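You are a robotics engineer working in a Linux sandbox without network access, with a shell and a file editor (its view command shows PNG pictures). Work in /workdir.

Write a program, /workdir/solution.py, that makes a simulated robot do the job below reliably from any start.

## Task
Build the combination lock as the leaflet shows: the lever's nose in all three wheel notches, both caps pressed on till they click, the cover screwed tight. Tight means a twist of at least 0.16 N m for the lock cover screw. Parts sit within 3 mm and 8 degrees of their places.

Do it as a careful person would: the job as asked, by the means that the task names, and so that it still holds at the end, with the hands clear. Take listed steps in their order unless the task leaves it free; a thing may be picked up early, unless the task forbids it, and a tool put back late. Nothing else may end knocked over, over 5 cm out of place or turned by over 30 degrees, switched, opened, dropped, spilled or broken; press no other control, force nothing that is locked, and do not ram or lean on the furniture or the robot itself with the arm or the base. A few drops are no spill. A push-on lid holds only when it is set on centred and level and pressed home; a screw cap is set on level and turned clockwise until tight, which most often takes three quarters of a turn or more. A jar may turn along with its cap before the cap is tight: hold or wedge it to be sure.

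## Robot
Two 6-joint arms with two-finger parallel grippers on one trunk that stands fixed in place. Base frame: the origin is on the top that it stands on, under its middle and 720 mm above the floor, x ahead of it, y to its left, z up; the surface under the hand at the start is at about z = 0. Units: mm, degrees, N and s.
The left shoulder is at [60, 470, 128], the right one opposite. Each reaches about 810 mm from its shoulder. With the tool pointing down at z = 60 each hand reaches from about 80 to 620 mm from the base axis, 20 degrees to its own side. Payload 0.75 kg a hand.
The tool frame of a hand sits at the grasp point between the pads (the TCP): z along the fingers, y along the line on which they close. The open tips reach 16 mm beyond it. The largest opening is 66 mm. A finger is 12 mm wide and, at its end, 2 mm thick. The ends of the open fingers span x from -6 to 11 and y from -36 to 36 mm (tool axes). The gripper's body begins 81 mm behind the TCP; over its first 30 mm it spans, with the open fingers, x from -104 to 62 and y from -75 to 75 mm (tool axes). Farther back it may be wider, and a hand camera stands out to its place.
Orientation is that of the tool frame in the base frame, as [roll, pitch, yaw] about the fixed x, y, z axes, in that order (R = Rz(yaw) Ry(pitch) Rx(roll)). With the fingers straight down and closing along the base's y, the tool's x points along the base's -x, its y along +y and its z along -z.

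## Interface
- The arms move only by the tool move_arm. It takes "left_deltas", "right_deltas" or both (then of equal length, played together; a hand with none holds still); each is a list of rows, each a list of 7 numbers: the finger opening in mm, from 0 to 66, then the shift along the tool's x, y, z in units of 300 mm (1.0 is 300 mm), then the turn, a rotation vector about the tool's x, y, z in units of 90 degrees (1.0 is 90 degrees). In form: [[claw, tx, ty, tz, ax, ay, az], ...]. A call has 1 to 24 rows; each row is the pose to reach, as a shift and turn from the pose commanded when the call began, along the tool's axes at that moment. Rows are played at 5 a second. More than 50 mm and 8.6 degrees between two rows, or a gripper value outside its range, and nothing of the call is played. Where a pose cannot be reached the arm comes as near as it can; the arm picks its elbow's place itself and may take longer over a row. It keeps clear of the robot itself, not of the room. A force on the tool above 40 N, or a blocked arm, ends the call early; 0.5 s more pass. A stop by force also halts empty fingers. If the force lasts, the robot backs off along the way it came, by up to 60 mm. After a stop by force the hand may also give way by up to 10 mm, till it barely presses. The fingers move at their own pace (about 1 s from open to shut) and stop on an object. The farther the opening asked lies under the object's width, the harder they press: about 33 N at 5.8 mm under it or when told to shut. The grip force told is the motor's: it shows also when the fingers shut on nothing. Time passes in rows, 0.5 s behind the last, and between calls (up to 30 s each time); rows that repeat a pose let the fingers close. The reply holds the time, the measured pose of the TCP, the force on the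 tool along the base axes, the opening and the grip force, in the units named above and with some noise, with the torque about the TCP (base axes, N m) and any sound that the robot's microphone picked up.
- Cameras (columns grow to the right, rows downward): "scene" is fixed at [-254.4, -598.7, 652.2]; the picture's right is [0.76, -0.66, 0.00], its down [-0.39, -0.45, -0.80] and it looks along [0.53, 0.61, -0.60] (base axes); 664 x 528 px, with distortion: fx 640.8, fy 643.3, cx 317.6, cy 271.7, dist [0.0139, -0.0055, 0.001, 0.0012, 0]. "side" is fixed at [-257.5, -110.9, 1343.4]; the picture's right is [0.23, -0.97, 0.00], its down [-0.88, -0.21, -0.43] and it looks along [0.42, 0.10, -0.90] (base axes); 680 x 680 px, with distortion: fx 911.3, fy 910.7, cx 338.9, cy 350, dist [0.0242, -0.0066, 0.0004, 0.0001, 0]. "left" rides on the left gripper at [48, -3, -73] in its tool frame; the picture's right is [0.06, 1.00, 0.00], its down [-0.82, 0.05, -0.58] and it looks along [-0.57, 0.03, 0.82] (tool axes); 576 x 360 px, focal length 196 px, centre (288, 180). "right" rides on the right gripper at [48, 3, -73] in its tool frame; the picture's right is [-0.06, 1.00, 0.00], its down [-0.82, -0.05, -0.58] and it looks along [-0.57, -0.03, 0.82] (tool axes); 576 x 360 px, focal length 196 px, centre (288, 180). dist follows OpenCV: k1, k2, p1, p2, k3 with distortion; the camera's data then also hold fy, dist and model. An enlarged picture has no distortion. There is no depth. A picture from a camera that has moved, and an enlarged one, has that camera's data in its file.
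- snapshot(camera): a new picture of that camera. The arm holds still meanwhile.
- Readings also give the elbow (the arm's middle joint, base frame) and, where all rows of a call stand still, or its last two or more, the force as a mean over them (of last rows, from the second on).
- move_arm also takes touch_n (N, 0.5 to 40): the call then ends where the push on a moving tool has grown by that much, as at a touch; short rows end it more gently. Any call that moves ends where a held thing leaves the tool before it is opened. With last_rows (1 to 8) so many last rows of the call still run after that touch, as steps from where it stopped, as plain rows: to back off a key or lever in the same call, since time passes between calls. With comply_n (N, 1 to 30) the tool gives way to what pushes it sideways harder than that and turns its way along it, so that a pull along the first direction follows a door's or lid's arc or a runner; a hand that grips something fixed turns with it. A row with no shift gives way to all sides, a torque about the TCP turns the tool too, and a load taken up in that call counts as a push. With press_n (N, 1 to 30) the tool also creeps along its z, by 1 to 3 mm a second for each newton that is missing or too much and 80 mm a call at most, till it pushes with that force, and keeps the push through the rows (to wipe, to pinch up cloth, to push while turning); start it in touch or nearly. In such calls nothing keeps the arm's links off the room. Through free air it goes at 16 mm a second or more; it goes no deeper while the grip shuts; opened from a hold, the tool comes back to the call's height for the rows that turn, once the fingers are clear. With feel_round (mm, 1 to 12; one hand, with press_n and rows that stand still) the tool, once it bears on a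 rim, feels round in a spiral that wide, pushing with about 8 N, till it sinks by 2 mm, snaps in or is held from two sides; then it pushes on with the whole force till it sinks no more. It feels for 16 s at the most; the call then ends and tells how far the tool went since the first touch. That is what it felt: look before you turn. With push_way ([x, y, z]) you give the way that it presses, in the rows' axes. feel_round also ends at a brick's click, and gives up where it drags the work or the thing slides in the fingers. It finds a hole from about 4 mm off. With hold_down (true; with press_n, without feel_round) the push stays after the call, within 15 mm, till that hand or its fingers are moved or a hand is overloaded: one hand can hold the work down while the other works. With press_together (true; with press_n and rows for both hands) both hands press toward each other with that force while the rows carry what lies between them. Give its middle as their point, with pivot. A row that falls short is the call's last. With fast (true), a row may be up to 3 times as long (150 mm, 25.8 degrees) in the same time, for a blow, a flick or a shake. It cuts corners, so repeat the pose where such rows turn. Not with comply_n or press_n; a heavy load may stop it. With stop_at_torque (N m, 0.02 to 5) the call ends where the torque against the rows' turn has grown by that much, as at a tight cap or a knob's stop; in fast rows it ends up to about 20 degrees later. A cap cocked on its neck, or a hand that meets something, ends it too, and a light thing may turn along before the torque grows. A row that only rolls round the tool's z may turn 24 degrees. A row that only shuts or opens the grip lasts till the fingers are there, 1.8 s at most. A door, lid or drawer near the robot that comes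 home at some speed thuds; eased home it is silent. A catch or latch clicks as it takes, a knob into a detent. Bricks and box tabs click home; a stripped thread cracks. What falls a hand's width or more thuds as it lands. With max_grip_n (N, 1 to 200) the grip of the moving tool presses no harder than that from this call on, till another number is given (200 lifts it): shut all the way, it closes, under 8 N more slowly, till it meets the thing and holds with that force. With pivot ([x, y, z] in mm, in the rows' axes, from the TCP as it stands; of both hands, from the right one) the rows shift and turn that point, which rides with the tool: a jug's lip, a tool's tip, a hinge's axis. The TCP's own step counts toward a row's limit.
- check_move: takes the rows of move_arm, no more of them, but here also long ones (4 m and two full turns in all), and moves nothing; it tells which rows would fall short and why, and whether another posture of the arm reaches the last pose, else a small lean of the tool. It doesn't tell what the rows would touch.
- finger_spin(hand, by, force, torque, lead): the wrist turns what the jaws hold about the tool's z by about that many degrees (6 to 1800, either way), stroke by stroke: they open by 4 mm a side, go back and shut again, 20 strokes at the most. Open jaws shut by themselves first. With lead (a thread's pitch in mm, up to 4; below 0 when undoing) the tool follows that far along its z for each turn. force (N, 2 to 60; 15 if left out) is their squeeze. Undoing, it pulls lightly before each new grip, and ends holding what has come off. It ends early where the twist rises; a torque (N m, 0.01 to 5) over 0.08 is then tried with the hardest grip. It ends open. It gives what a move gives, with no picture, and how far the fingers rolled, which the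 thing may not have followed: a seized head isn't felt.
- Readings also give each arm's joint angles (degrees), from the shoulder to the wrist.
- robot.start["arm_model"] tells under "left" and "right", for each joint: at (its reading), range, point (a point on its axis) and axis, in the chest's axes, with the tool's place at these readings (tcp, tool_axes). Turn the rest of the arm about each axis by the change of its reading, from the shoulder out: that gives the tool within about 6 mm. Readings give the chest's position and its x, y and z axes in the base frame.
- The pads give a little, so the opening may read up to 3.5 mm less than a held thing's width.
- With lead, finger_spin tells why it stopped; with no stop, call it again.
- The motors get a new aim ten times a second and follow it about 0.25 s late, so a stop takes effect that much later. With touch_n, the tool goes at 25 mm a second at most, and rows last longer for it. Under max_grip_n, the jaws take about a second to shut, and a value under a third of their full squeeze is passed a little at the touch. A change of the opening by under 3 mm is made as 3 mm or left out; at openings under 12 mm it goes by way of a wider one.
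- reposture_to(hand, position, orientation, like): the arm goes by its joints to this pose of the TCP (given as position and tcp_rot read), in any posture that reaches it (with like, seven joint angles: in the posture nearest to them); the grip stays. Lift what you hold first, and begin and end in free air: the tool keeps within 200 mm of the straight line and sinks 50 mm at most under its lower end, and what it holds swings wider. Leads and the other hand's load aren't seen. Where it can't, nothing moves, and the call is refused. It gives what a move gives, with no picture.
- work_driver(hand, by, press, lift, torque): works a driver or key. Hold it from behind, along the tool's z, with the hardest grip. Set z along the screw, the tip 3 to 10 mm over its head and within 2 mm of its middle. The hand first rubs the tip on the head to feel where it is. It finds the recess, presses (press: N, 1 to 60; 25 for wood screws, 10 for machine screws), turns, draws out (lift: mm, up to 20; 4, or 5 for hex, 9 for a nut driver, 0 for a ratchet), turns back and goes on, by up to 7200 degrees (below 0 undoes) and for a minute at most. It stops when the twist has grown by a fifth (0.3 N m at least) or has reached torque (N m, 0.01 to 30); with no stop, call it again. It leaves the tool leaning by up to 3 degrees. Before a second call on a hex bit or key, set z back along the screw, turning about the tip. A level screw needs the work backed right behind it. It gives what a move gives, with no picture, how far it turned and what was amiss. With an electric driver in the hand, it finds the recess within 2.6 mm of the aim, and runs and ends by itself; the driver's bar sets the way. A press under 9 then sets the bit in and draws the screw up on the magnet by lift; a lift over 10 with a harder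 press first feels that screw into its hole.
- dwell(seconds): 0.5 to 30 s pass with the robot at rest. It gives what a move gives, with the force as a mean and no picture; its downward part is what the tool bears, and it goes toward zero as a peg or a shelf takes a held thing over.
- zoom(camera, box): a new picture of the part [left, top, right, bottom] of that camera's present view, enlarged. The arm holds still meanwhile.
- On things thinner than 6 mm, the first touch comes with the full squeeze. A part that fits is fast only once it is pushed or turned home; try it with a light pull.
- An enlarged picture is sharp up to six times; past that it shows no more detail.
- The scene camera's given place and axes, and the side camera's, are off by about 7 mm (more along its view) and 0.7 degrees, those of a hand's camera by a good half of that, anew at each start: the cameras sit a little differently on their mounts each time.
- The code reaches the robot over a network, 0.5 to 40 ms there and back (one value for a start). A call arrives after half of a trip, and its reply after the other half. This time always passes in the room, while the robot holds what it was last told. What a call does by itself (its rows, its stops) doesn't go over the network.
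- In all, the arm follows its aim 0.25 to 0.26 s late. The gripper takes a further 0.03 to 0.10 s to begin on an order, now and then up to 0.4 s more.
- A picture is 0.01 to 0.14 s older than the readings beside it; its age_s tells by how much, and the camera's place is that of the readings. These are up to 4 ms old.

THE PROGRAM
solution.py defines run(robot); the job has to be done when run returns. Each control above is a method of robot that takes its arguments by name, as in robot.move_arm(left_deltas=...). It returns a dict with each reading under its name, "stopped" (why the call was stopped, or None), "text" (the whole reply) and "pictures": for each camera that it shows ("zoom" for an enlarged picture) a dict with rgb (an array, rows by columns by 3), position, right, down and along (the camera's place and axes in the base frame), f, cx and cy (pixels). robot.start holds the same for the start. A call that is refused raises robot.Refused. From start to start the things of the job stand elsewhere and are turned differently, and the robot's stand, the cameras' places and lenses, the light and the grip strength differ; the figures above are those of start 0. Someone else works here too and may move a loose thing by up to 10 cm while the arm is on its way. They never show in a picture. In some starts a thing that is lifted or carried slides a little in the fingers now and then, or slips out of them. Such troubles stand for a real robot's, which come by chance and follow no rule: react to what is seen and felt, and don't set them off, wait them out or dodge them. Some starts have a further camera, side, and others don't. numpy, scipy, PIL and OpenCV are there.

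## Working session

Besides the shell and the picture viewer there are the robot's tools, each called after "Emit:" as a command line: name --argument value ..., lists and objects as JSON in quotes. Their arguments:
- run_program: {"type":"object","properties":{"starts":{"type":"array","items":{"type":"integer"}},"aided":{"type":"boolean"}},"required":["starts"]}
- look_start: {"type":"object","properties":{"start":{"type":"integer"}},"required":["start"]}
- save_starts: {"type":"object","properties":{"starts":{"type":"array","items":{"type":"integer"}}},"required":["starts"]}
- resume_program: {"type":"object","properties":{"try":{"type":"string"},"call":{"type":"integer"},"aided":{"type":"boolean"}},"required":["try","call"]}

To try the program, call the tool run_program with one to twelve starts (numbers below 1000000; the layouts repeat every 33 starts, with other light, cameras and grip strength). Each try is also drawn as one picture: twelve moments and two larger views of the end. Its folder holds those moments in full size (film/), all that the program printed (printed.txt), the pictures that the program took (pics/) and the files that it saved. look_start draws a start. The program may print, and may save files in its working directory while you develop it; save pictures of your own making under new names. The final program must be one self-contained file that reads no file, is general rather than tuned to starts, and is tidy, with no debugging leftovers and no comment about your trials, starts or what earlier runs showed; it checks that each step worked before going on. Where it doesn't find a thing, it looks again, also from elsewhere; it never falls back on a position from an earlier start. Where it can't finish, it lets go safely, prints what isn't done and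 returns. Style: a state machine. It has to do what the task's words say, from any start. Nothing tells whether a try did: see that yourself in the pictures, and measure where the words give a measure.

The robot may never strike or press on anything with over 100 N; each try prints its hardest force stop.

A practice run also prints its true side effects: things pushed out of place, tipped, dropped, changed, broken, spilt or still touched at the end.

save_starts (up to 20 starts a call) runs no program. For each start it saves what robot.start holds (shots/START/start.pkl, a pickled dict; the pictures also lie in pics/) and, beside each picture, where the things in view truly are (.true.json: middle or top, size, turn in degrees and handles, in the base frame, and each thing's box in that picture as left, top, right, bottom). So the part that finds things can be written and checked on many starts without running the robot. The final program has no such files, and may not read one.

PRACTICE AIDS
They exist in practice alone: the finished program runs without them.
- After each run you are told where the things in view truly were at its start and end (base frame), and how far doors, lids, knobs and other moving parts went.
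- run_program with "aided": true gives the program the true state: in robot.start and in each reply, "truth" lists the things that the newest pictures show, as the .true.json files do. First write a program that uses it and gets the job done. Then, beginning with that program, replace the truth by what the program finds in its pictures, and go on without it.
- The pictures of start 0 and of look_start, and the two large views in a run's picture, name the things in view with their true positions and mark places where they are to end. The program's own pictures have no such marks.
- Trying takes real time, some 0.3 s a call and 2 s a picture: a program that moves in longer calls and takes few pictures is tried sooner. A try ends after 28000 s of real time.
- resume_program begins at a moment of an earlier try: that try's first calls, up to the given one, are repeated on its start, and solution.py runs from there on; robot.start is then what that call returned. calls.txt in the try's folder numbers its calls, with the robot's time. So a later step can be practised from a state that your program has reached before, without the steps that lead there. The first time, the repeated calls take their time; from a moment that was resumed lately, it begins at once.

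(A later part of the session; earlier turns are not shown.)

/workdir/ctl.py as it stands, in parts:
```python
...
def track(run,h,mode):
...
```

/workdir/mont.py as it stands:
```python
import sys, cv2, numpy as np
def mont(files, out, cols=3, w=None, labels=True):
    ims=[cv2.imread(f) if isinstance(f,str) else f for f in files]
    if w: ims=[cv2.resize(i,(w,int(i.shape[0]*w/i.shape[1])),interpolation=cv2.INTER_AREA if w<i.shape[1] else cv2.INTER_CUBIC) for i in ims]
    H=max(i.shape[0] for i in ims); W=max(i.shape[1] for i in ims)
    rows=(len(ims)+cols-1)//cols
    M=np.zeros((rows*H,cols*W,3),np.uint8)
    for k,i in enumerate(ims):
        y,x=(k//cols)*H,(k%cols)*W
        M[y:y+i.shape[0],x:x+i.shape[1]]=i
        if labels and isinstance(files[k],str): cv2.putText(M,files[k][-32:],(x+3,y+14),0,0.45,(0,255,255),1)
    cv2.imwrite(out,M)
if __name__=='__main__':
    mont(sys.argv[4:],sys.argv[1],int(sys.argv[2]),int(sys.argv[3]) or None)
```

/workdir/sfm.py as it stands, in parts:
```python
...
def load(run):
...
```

```bash
cd /workdir; python3 - <<'EOF'
import re
t=open('runs/007_start2/ramp.txt').read().split('\n')
for k in (0,4):
    j=int(t[k*8]); print('joint',j); 
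    for r in range(7): print(' '.join('%3d'%(int(round(float(x)*100))) for x in re.findall(r'-?\d+\.\d*',t[k*8+1+r])))
import pickle,numpy as np
np.set_printoptions(precision=2,suppress=True,linewidth=200)
for s in (0,2):
  L=pickle.load(open(f'runs/006_start{s}/log.pkl','rb'))
  for n,kw,r in L[-10:]: print(n,r['t'],r['left_position'],r['left_tcp_rot'],r['left_joint angles'],r['left_wrist_force'],r['left_torque'])
  print([ (r['right_position'],r['right_tcp_rot']) for n,kw,r in L[1::12]])
EOF
```

```text
joint 1
  8  16  24  32  40  48  56  64  72  80  88  96  88  80  72  64  56  48  40  32  24  16   8   0  -8 -16 -24 -32 -40 -48 -56 -64 -72 -80 -72 -64 -56 -48 -40 -32 -24 -16  -8   0
  2   1   2   3   1   1   2   9  10   5   4   5   5   4   5   8  12  12  11  11  15  15  17  17  19  17  17  18  18  22  22  24  26  24  24  25  27  27  26  26  27  28  27  29
  5  17  18  26  54  57  55  69  69  87 116 117 118 122 121 123 121 118 118 117 120 121 114 113 112 112 113 111 111  84  82  71  69  69  70  69  68  68  65  65  64  59  58  60
 17  15  19  25  19  19  24  26  29  24  26  25  26  19  20  17  21  25  25  24  17  13  24  22  24  22  19  18  17  25  22  29  30  28  24  25  24  24  41  41  42  49  50  44
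  0   0   0   0  11  11  11  10  10  14  11  11  11  15  15   6   2   2   6   6   5   6   2   2   3   6   6   6   6   1   1   1   1   5   5   5   1   1   6   6   6  -3   8   8
-21 -33 -37 -50 -32 -35 -38 -32 -34 -35 -21 -20 -22  -6  -6 -10 -25 -26 -13 -11  16  -3 -21 -19 -20  -4  -2   1   3 -51 -46 -42 -41 -25 -23 -21 -34 -34 -56 -56 -56 -64   0   4
  2   1   2   3  -2  -2  -1   6   7   1   0   2   2  -1   0   6  21  22  20  20  23  23  27  27  28  25  25  26  26  32  32  34  25  22  23  24  27  27  25  25  26  39  35  36
joint 0
  8  16  24  32  40  48  56  64  72  80  88  96  88  80  72  64  56  48  40  32  24  16   8   0  -8 -16 -24 -32 -40 -48 -56 -64 -72 -80 -72 -64 -56 -48 -40 -32 -24 -16  -8   0
  0   1   3   2   7   9  16  25  44  54  62  67  70  73  70  70  70  70  70  56  57  38  24  23  23   6   6   5  -3  -5 -25 -45 -49 -49 -46 -48 -49 -49 -46 -47 -46 -43 -32 -24
 -1   1   0  -3  -4  -5  -2  -6  -1  -1   0  -4  -4  -1  -4  -4  -5  -5  -5  -1   0   3  -3  -4  -3  -3  -2  -3   2   0  -2  -7  -4  -4  -6   0   0   0  -5  -7   0   0  -1  -2
 -1  -4  -2   5   6   7   3   7   0   4   0   6   6   0   5   5   4   4   4  -2  -4  -4  -1   0   1   5   2   5  -4   0   5  14   8   8  11   2  -1  -1   8  10   1   2   0  -2
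  0   0 -13  -8  -8  -8  -8  -8 -32 -32 -33 -32 -32 -38 -32 -32 -32 -32 -32  -9  -9  -4  -4  -4  -4  -4 -12 -12 -17 -17  -8   0   1   1  -8  -4  -4  -4  -8  -8 -23 -23 -23 -23
  2   3 -16 -29 -29 -30 -28 -28  -5  -9  -6  -8  -8   4  -6  -6  -5  -5  -5  -2  -1 -12  -9 -10 -11 -15 -42 -43 -31 -32 -30  -7 -26 -26 -32 -16 -13 -13 -30 -31  -3  -3   0   2
  0   1   7   4   0   1  -2  -3   4   4   2   7  10  14  10  10  10  10  10  -1  10  -1  -4  -6  -6 -23 -30 -31 -18 -20 -33 -25 -30 -30 -24 -26 -18 -18  -3  -4  11   4   5   3
move_arm 166.8 [280.8, 93.3, 120.0] [178.3, -0.6, -179.4] [59.8, 18.6, 0.0, 85.6, -0.3, 77.6, 60.4] [0.5, -0.9, -0.6] [-0.12, 0.0, 0.01]
move_arm 169.0 [285.8, 90.2, 123.1] [179.5, 0.1, -179.9] [59.4, 18.5, 0.0, 85.1, -0.3, 76.8, 59.5] [-3.2, 4.4, -4.1] [-0.02, -0.05, -0.06]
dwell 172.5 [286.0, 89.8, 123.6] [179.6, 0.1, -179.9] [59.4, 18.5, 0.0, 85.0, -0.3, 76.8, 59.5] [-1.2, 2.1, -1.6] [0.04, 0.0, -0.03]
dwell 176.0 [285.9, 89.5, 124.2] [179.6, 0.2, -179.9] [59.4, 18.5, 0.0, 85.0, -0.3, 76.8, 59.6] [-0.7, 0.7, -2.0] [0.03, 0.09, -0.03]
dwell 179.6 [286.0, 89.3, 124.5] [179.7, 0.2, -179.9] [59.4, 18.5, 0.0, 84.9, -0.3, 76.8, 59.6] [-0.6, 0.9, -0.9] [0.05, 0.02, -0.05]
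move_arm 180.3 [277.2, 84.8, 125.2] [179.6, -0.6, 180.0] [60.4, 18.7, 0.0, 84.5, 0.4, 77.5, 60.3] [-4.2, 8.0, -1.2] [-0.01, -0.09, -0.07]
dwell 182.8 [277.2, 84.3, 125.2] [179.6, -0.6, -179.9] [60.5, 18.8, 0.0, 84.3, 0.4, 77.6, 60.4] [-4.0, 7.0, -1.6] [0.01, -0.12, -0.1]
dwell 185.4 [277.2, 83.8, 125.2] [179.6, -0.6, -179.9] [60.5, 18.8, 0.0, 84.2, 0.4, 77.6, 60.4] [-3.9, 7.8, -0.8] [0.0, -0.07, -0.07]
dwell 187.9 [277.2, 83.5, 125.3] [179.7, -0.6, -179.9] [60.5, 18.8, 0.0, 84.2, 0.4, 77.6, 60.4] [-2.1, 5.7, 0.3] [-0.01, -0.08, -0.06]
dwell 190.4 [277.1, 83.2, 125.6] [179.7, -0.6, -179.9] [60.5, 18.9, 0.0, 84.1, 0.4, 77.6, 60.5] [-2.0, 4.7, -0.3] [-0.04, -0.06, -0.06]
[([331.1, -329.5, 251.1], [179.4, -0.1, 179.8]), ([329.4, -330.3, 250.4], [179.5, -0.3, 179.9]), ([328.8, -330.7, 250.4], [179.5, -0.4, 179.9]), ([328.5, -331.0, 250.6], [179.4, -0.4, 179.9]), ([328.4, -331.2, 250.6], [179.4, -0.3, 179.9]), ([328.4, -331.7, 251.1], [179.4, -0.2, 179.9]), ([328.3, -331.8, 251.3], [179.3, -0.2, 179.9]), ([328.3, -331.8, 251.4], [179.3, -0.2, 179.9])]
move_arm 164.8 [281.9, 93.1, 120.2] [178.3, -0.3, -179.4] [59.8, 18.6, 0.0, 85.5, -0.6, 77.5, 60.5] [1.6, -2.2, -0.1] [0.11, 0.02, -0.05]
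move_arm 166.9 [285.7, 89.7, 122.4] [179.8, 0.2, 179.8] [59.4, 18.4, 0.0, 85.3, -0.3, 76.3, 59.3] [0.4, 0.3, -1.6] [0.11, 0.01, -0.05]
dwell 170.4 [285.9, 89.5, 122.8] [179.8, 0.3, 179.8] [59.4, 18.4, 0.0, 85.3, -0.3, 76.3, 59.3] [1.2, -0.4, -0.3] [0.11, 0.01, -0.01]
dwell 174.0 [285.9, 89.4, 123.3] [179.9, 0.3, 179.8] [59.4, 18.4, 0.0, 85.3, -0.3, 76.3, 59.3] [0.1, -1.3, -0.2] [0.05, 0.0, -0.03]
dwell 177.5 [286.0, 89.3, 123.5] [179.9, 0.3, 179.9] [59.4, 18.4, 0.0, 85.3, -0.3, 76.3, 59.3] [0.2, -0.8, -1.0] [0.08, 0.02, -0.01]
move_arm 178.2 [277.8, 84.8, 123.3] [179.9, -0.6, -179.8] [60.3, 18.6, 0.0, 84.9, 0.6, 76.9, 60.3] [-4.4, 7.1, -1.8] [-0.06, -0.07, -0.09]
dwell 180.7 [277.5, 84.4, 123.5] [179.9, -0.7, -179.8] [60.3, 18.7, 0.0, 84.8, 0.7, 77.0, 60.3] [-4.1, 6.3, -1.2] [-0.02, -0.07, -0.03]
dwell 183.2 [277.6, 84.2, 123.7] [179.9, -0.7, -179.8] [60.3, 18.7, 0.0, 84.7, 0.7, 77.0, 60.3] [-2.8, 5.9, -1.6] [-0.03, -0.08, -0.04]
dwell 185.7 [277.6, 84.0, 123.7] [-180.0, -0.7, -179.8] [60.3, 18.7, 0.0, 84.7, 0.7, 77.0, 60.3] [-2.3, 5.7, -0.2] [0.0, -0.06, -0.11]
dwell 188.2 [277.6, 83.7, 123.8] [-180.0, -0.7, -179.8] [60.3, 18.8, 0.0, 84.6, 0.7, 77.0, 60.3] [-1.6, 3.9, -0.9] [-0.02, -0.06, -0.03]
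[([331.3, -329.1, 248.4], [179.4, -0.2, 179.7]), ([329.5, -330.1, 248.2], [179.3, -0.4, -180.0]), ([329.2, -330.6, 247.9], [179.3, -0.4, -180.0]), ([328.9, -331.0, 248.3], [179.2, -0.4, 179.9]), ([328.8, -331.4, 248.7], [179.2, -0.3, 179.9]), ([328.9, -331.8, 249.0], [179.1, -0.3, 179.9]), ([328.9, -331.9, 249.2], [179.1, -0.2, 179.9]), ([328.9, -331.9, 249.2], [179.1, -0.2, 180.0])]
```

```bash
cd /workdir
d=runs/007_start0/pics; ls $d/*zoom.png | sort -t/ -k4 -n > /tmp/z.txt; wc -l /tmp/z.txt; python3 mont.py pics/m1.png 3 0 $(sed -n '2,3p;5,6p;8,9p;11,12p;13,15p;16p' /tmp/z.txt);  python3 mont.py pics/m2.png 3 0 $(sed -n '19,36p' /tmp/z.txt); python3 mont.py pics/m3.png 3 0 $(sed -n '37,51p' /tmp/z.txt)
```

```text
51 /tmp/z.txt
```

View /workdir/pics/m1.png

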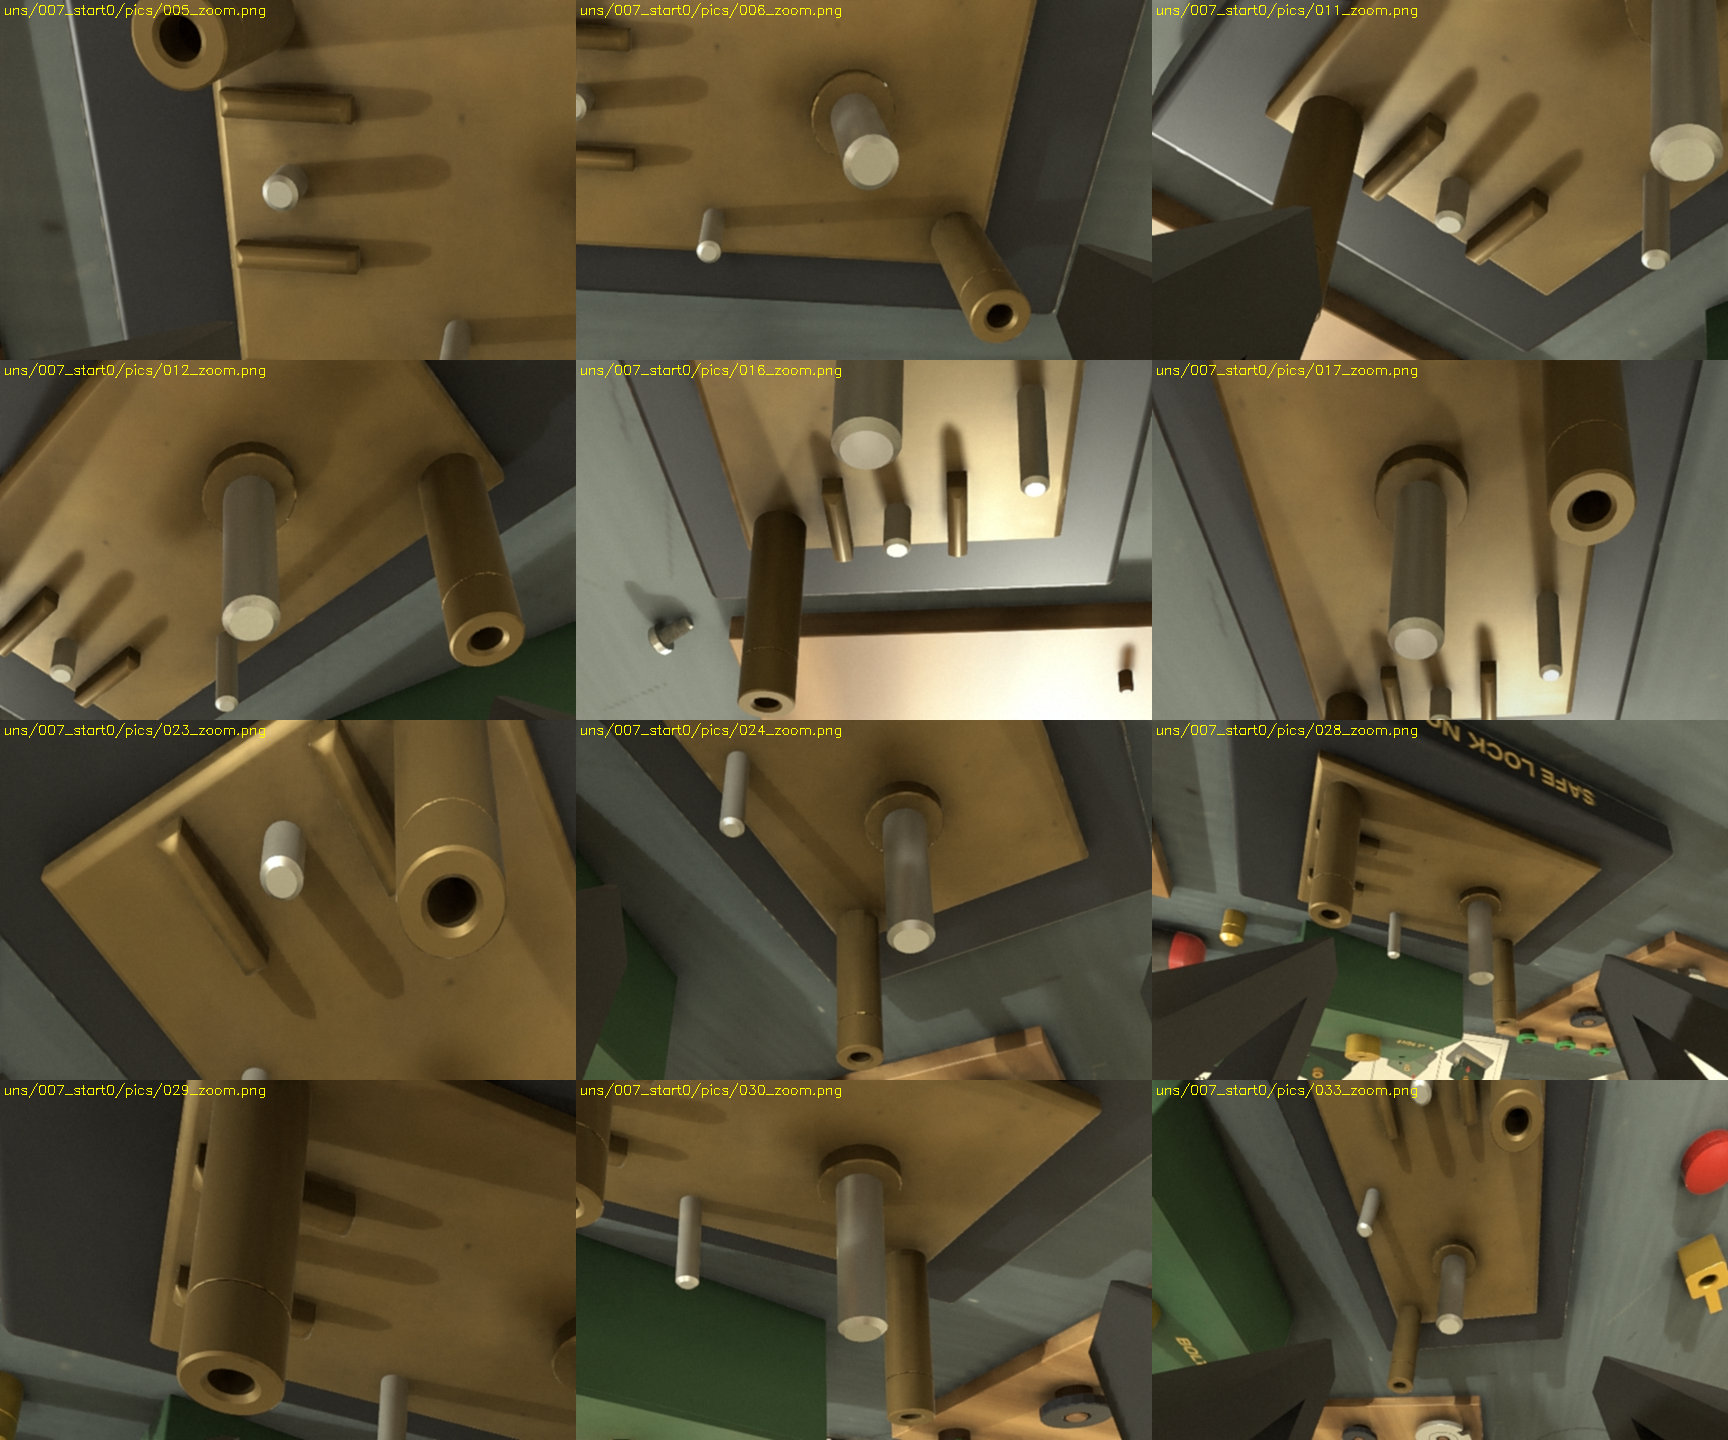

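View /workdir/pics/m2.png

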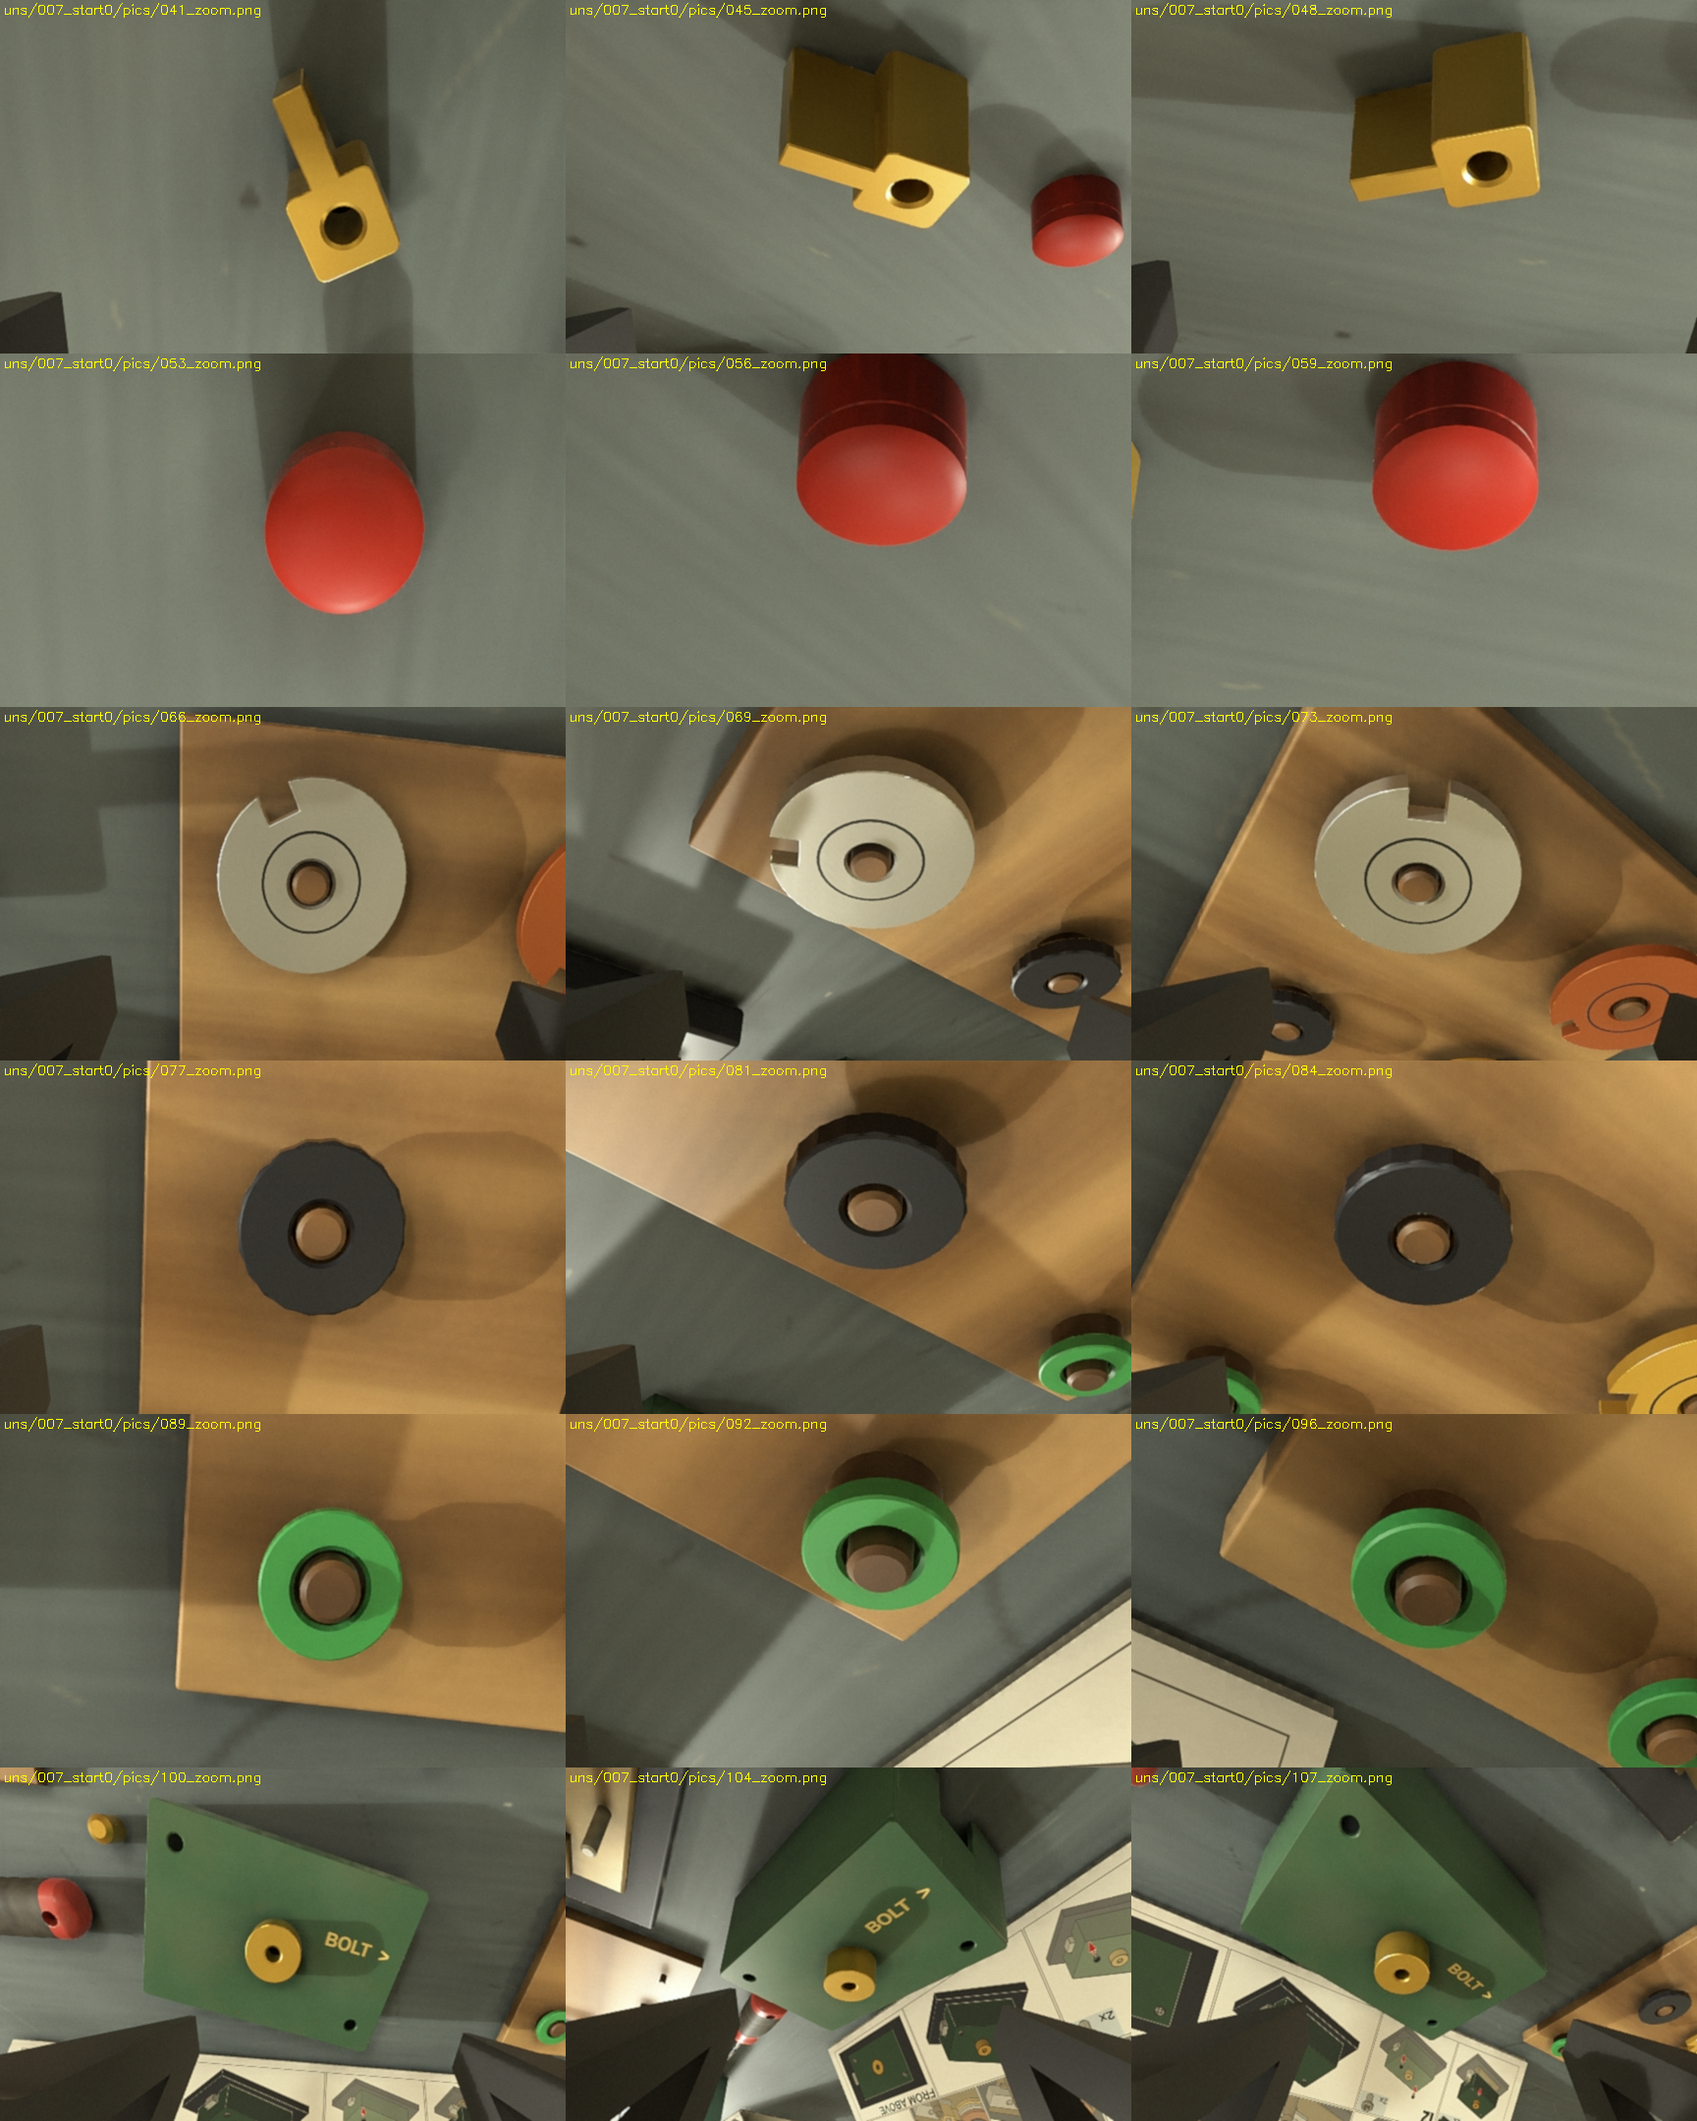

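View /workdir/pics/m3.png

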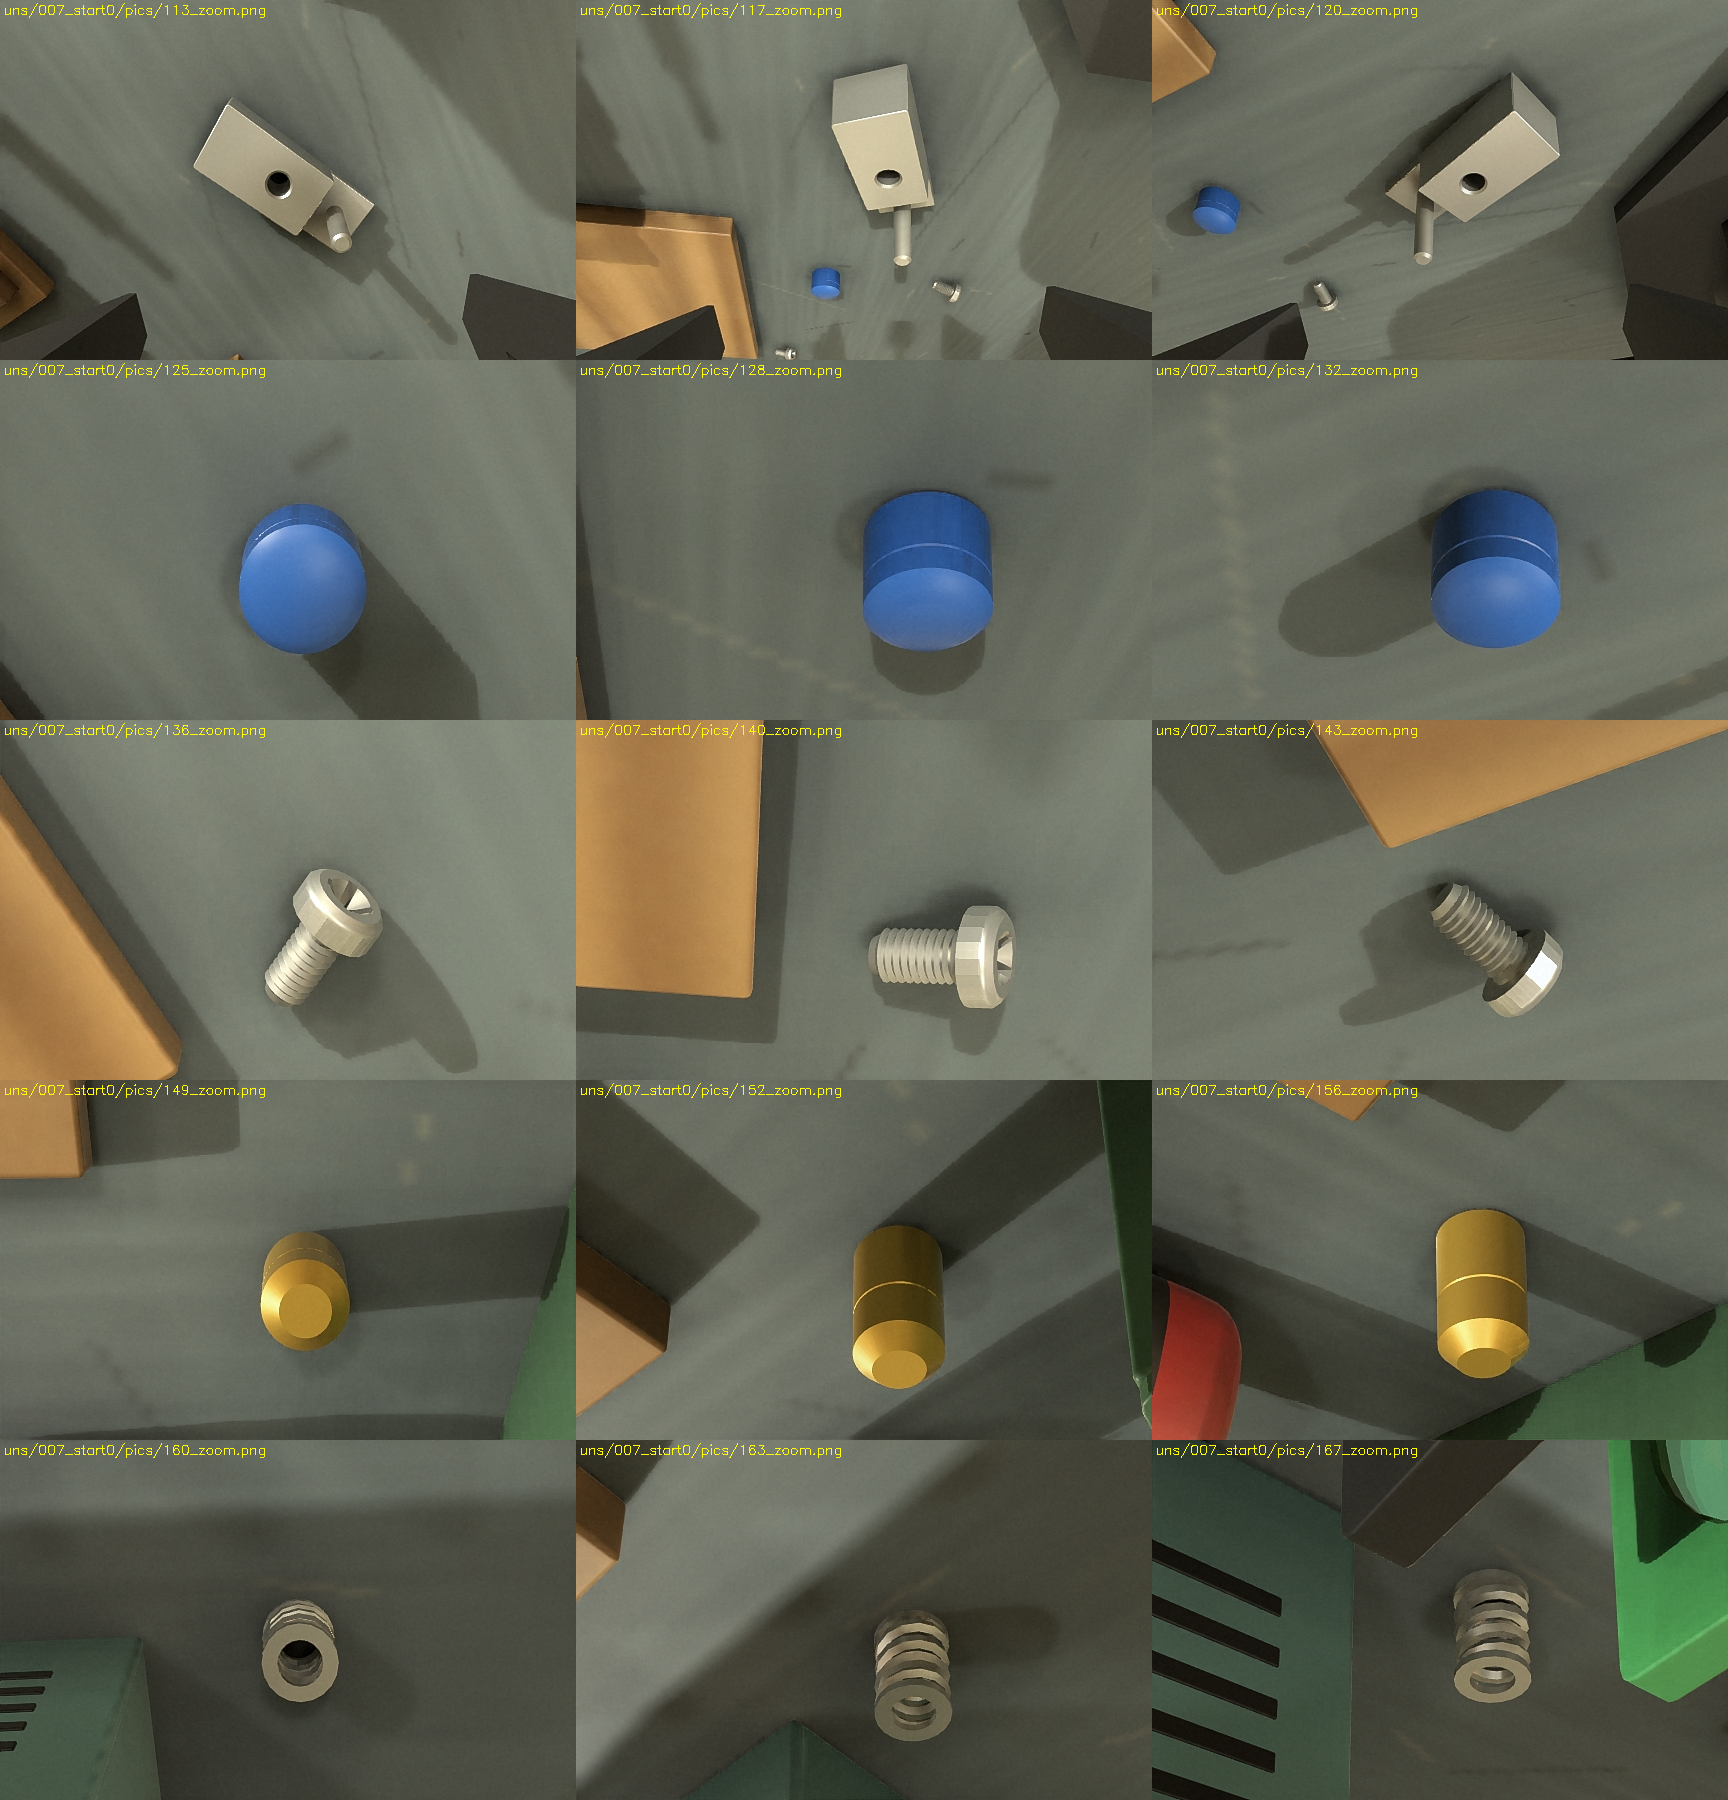

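```bash
cd /workdir
python3 - <<'EOF'
from ctl import *
L=pickle.load(open('runs/007_start2/log.pkl','rb'))
a=np.array([r['left_joint angles'] for n,kw,r in L[4:48]])[:,J]
for j in range(6): print(' '.join('%3d'%round(10*(x-a[0,j])) for x in a[:,j]))
for s in (0,5,9):
  S=pickle.load(open(f'shots/{s}/start.pkl','rb'))
  for h in('left','right'):
    m=S['arm_model'][h]; P=np.array(m['point']); at=m['at']; u=P[3]-P[1]
    print(h,np.linalg.norm(u),np.linalg.norm(P[5]-P[3]),np.linalg.norm(m['tcp']-P[5]),np.degrees(np.arctan2(np.hypot(*u[:2]),u[2]))-at[1], np.degrees(np.arcsin((P[3]-P[5])[2]/np.linalg.norm(P[5]-P[3])))-(at[1]+at[3]-90), np.array(m['tool_axes']).T@(m['tcp']-P[5]), np.array(m['tool_axes'])@(m['tcp']-P[5]))
X=[];Y=[]
for s in(0,2,4):
    run=f'runs/005_start{s}'; o=track(run,'left',0); L=pickle.load(open(run+'/log.pkl','rb'))
    Q=np.array([r['left_joint angles'] for n,kw,r in L if 'left_deltas' in kw])[:,J]; st=[bool(r['stopped']) for n,kw,r in L if 'left_deltas' in kw]
    print([o[i,:6] for i in range(len(st)) if i and st[i-1]][:2])
    for i in range(4,len(o)):
        if not st[i]: X.append(np.r_[Q[i],np.tanh(o[i,12:18]/2)]); Y.append(o[i,:6])
X=np.array(X);Y=np.array(Y); r=np.radians
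r1=306*np.sin(r(X[:,1]+11.3)); r2=300*np.cos(r(X[:,1]+X[:,2]-90)); r3=200*np.cos(r(X[:,1]+X[:,2]+X[:,4]-90))
for j in range(6):
    A=np.c_[np.ones(len(X)),X[:,6+j],r1/300,r2/300,r3/200]; c=np.linalg.lstsq(A,Y[:,j],rcond=None)[0]; print(j,c,np.std(Y[:,j]-A@c).round(2))
EOF
```

```text
  0   0   0   0   0   0   0   0   0   0   1   1   1   1   1   1   1   1   1   1   1   2   2   2   2   2   2   2   2   2   2   2   2   2   2   2   2   2   2   2   2   2   2   2
  0   1   1   2   4   4   4   6   6   8  11  11  11  11  11  11  11  11  11  11  11  11  11  11  10  10  10  10  10   8   7   6   6   6   6   6   6   6   5   5   5   5   5   5
  0   1   1   1   1   1   2   2   2   2   2   2   2   2   2   2   2   2   2   2   2   1   1   1   1   1   1   1   1   1   2   2   2   2   2   2   2   2   4   4   4   4   4   4
  0   0   0   0   1   1   1   1   1   1   2   2   2   2   2   1   1   1   1   1   1   1   1   1   1   1   1   1   1   1   1   1   1   1   1   1   1   1   1   1   1   0   1   1
  0  -2  -2  -3  -1  -2  -2  -2  -2  -2   0   0   0   0   0   0  -1  -1   1   1   3   0   0   0   0   1   1   1   1  -3  -3  -2  -2  -1  -1  -1  -2  -2  -4  -4  -4  -4   2   2
  0   0   0   0   0   0   1   1   1   1   1   1   1   1   1   1   2   2   2   2   2   2   2   2   2   2   2   2   2   2   2   3   3   3   3   3   3   3   3   3   3   3   3   3
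left 305.8643653647806 299.94927904564133 199.7394552911367 11.2324138184809 0.008327049918669838 [  5.98   0.04 199.65] [  0.03   0.04 199.74]
right 305.9159688541937 299.96034737944944 199.7602062473905 11.219164136571735 -9.741994027834266e-05 [  6.07   0.08 199.67] [  0.18   0.06 199.76]
left 305.9240592042411 300.04288026880425 199.73970561708555 11.217612697622148 0.013857176214602918 [  6.1    0.04 199.64] [  0.09   0.04 199.74]
right 305.90622746194623 299.9561801330321 199.74719021803537 11.219265698191677 0.0023924432749033997 [  5.41   0.1  199.68] [  0.04   0.08 199.76]
left 305.93460085449635 299.96576471324187 199.74230898835629 11.221305913392705 0.0009747897577954134 [  5.33  -0.03 199.67] [  0.1   -0.01 199.74]
right 305.9087935970458 299.9488289692094 199.74511258100912 11.224659901125298 0.0026745339098308563 [  5.74   0.02 199.67] [  0.09  -0.   199.75]
[array([-0.11,  0.2 ,  0.54,  0.55, -0.59, -0.2 ]), array([-0.44, -0.4 ,  1.55,  0.64, -1.14,  0.11])]
[array([ 0.19,  0.31,  0.11,  0.24, -0.21, -0.3 ]), array([-0.25, -0.15,  1.22,  0.6 , -0.65,  0.29])]
[array([-0.04,  0.47, -0.45,  0.5 ,  0.05, -0.34]), array([ 0.3 , -0.47,  1.57,  0.61, -0.98,  0.74])]
0 [ 2.42  0.2  -0.06 -2.66 -0.11] 0.32
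1 [-3.15  0.44 -1.98  3.51 -0.3 ] 0.46
2 [ 8.9   0.38  3.12 -8.86  0.28] 0.77
3 [ 1.56 -0.02  0.5  -1.63 -0.46] 0.4
4 [-3.31 -0.05 -1.82  3.32 -1.  ] 0.37
5 [ 1.02  0.26 -0.15 -0.98  0.77] 0.29
```

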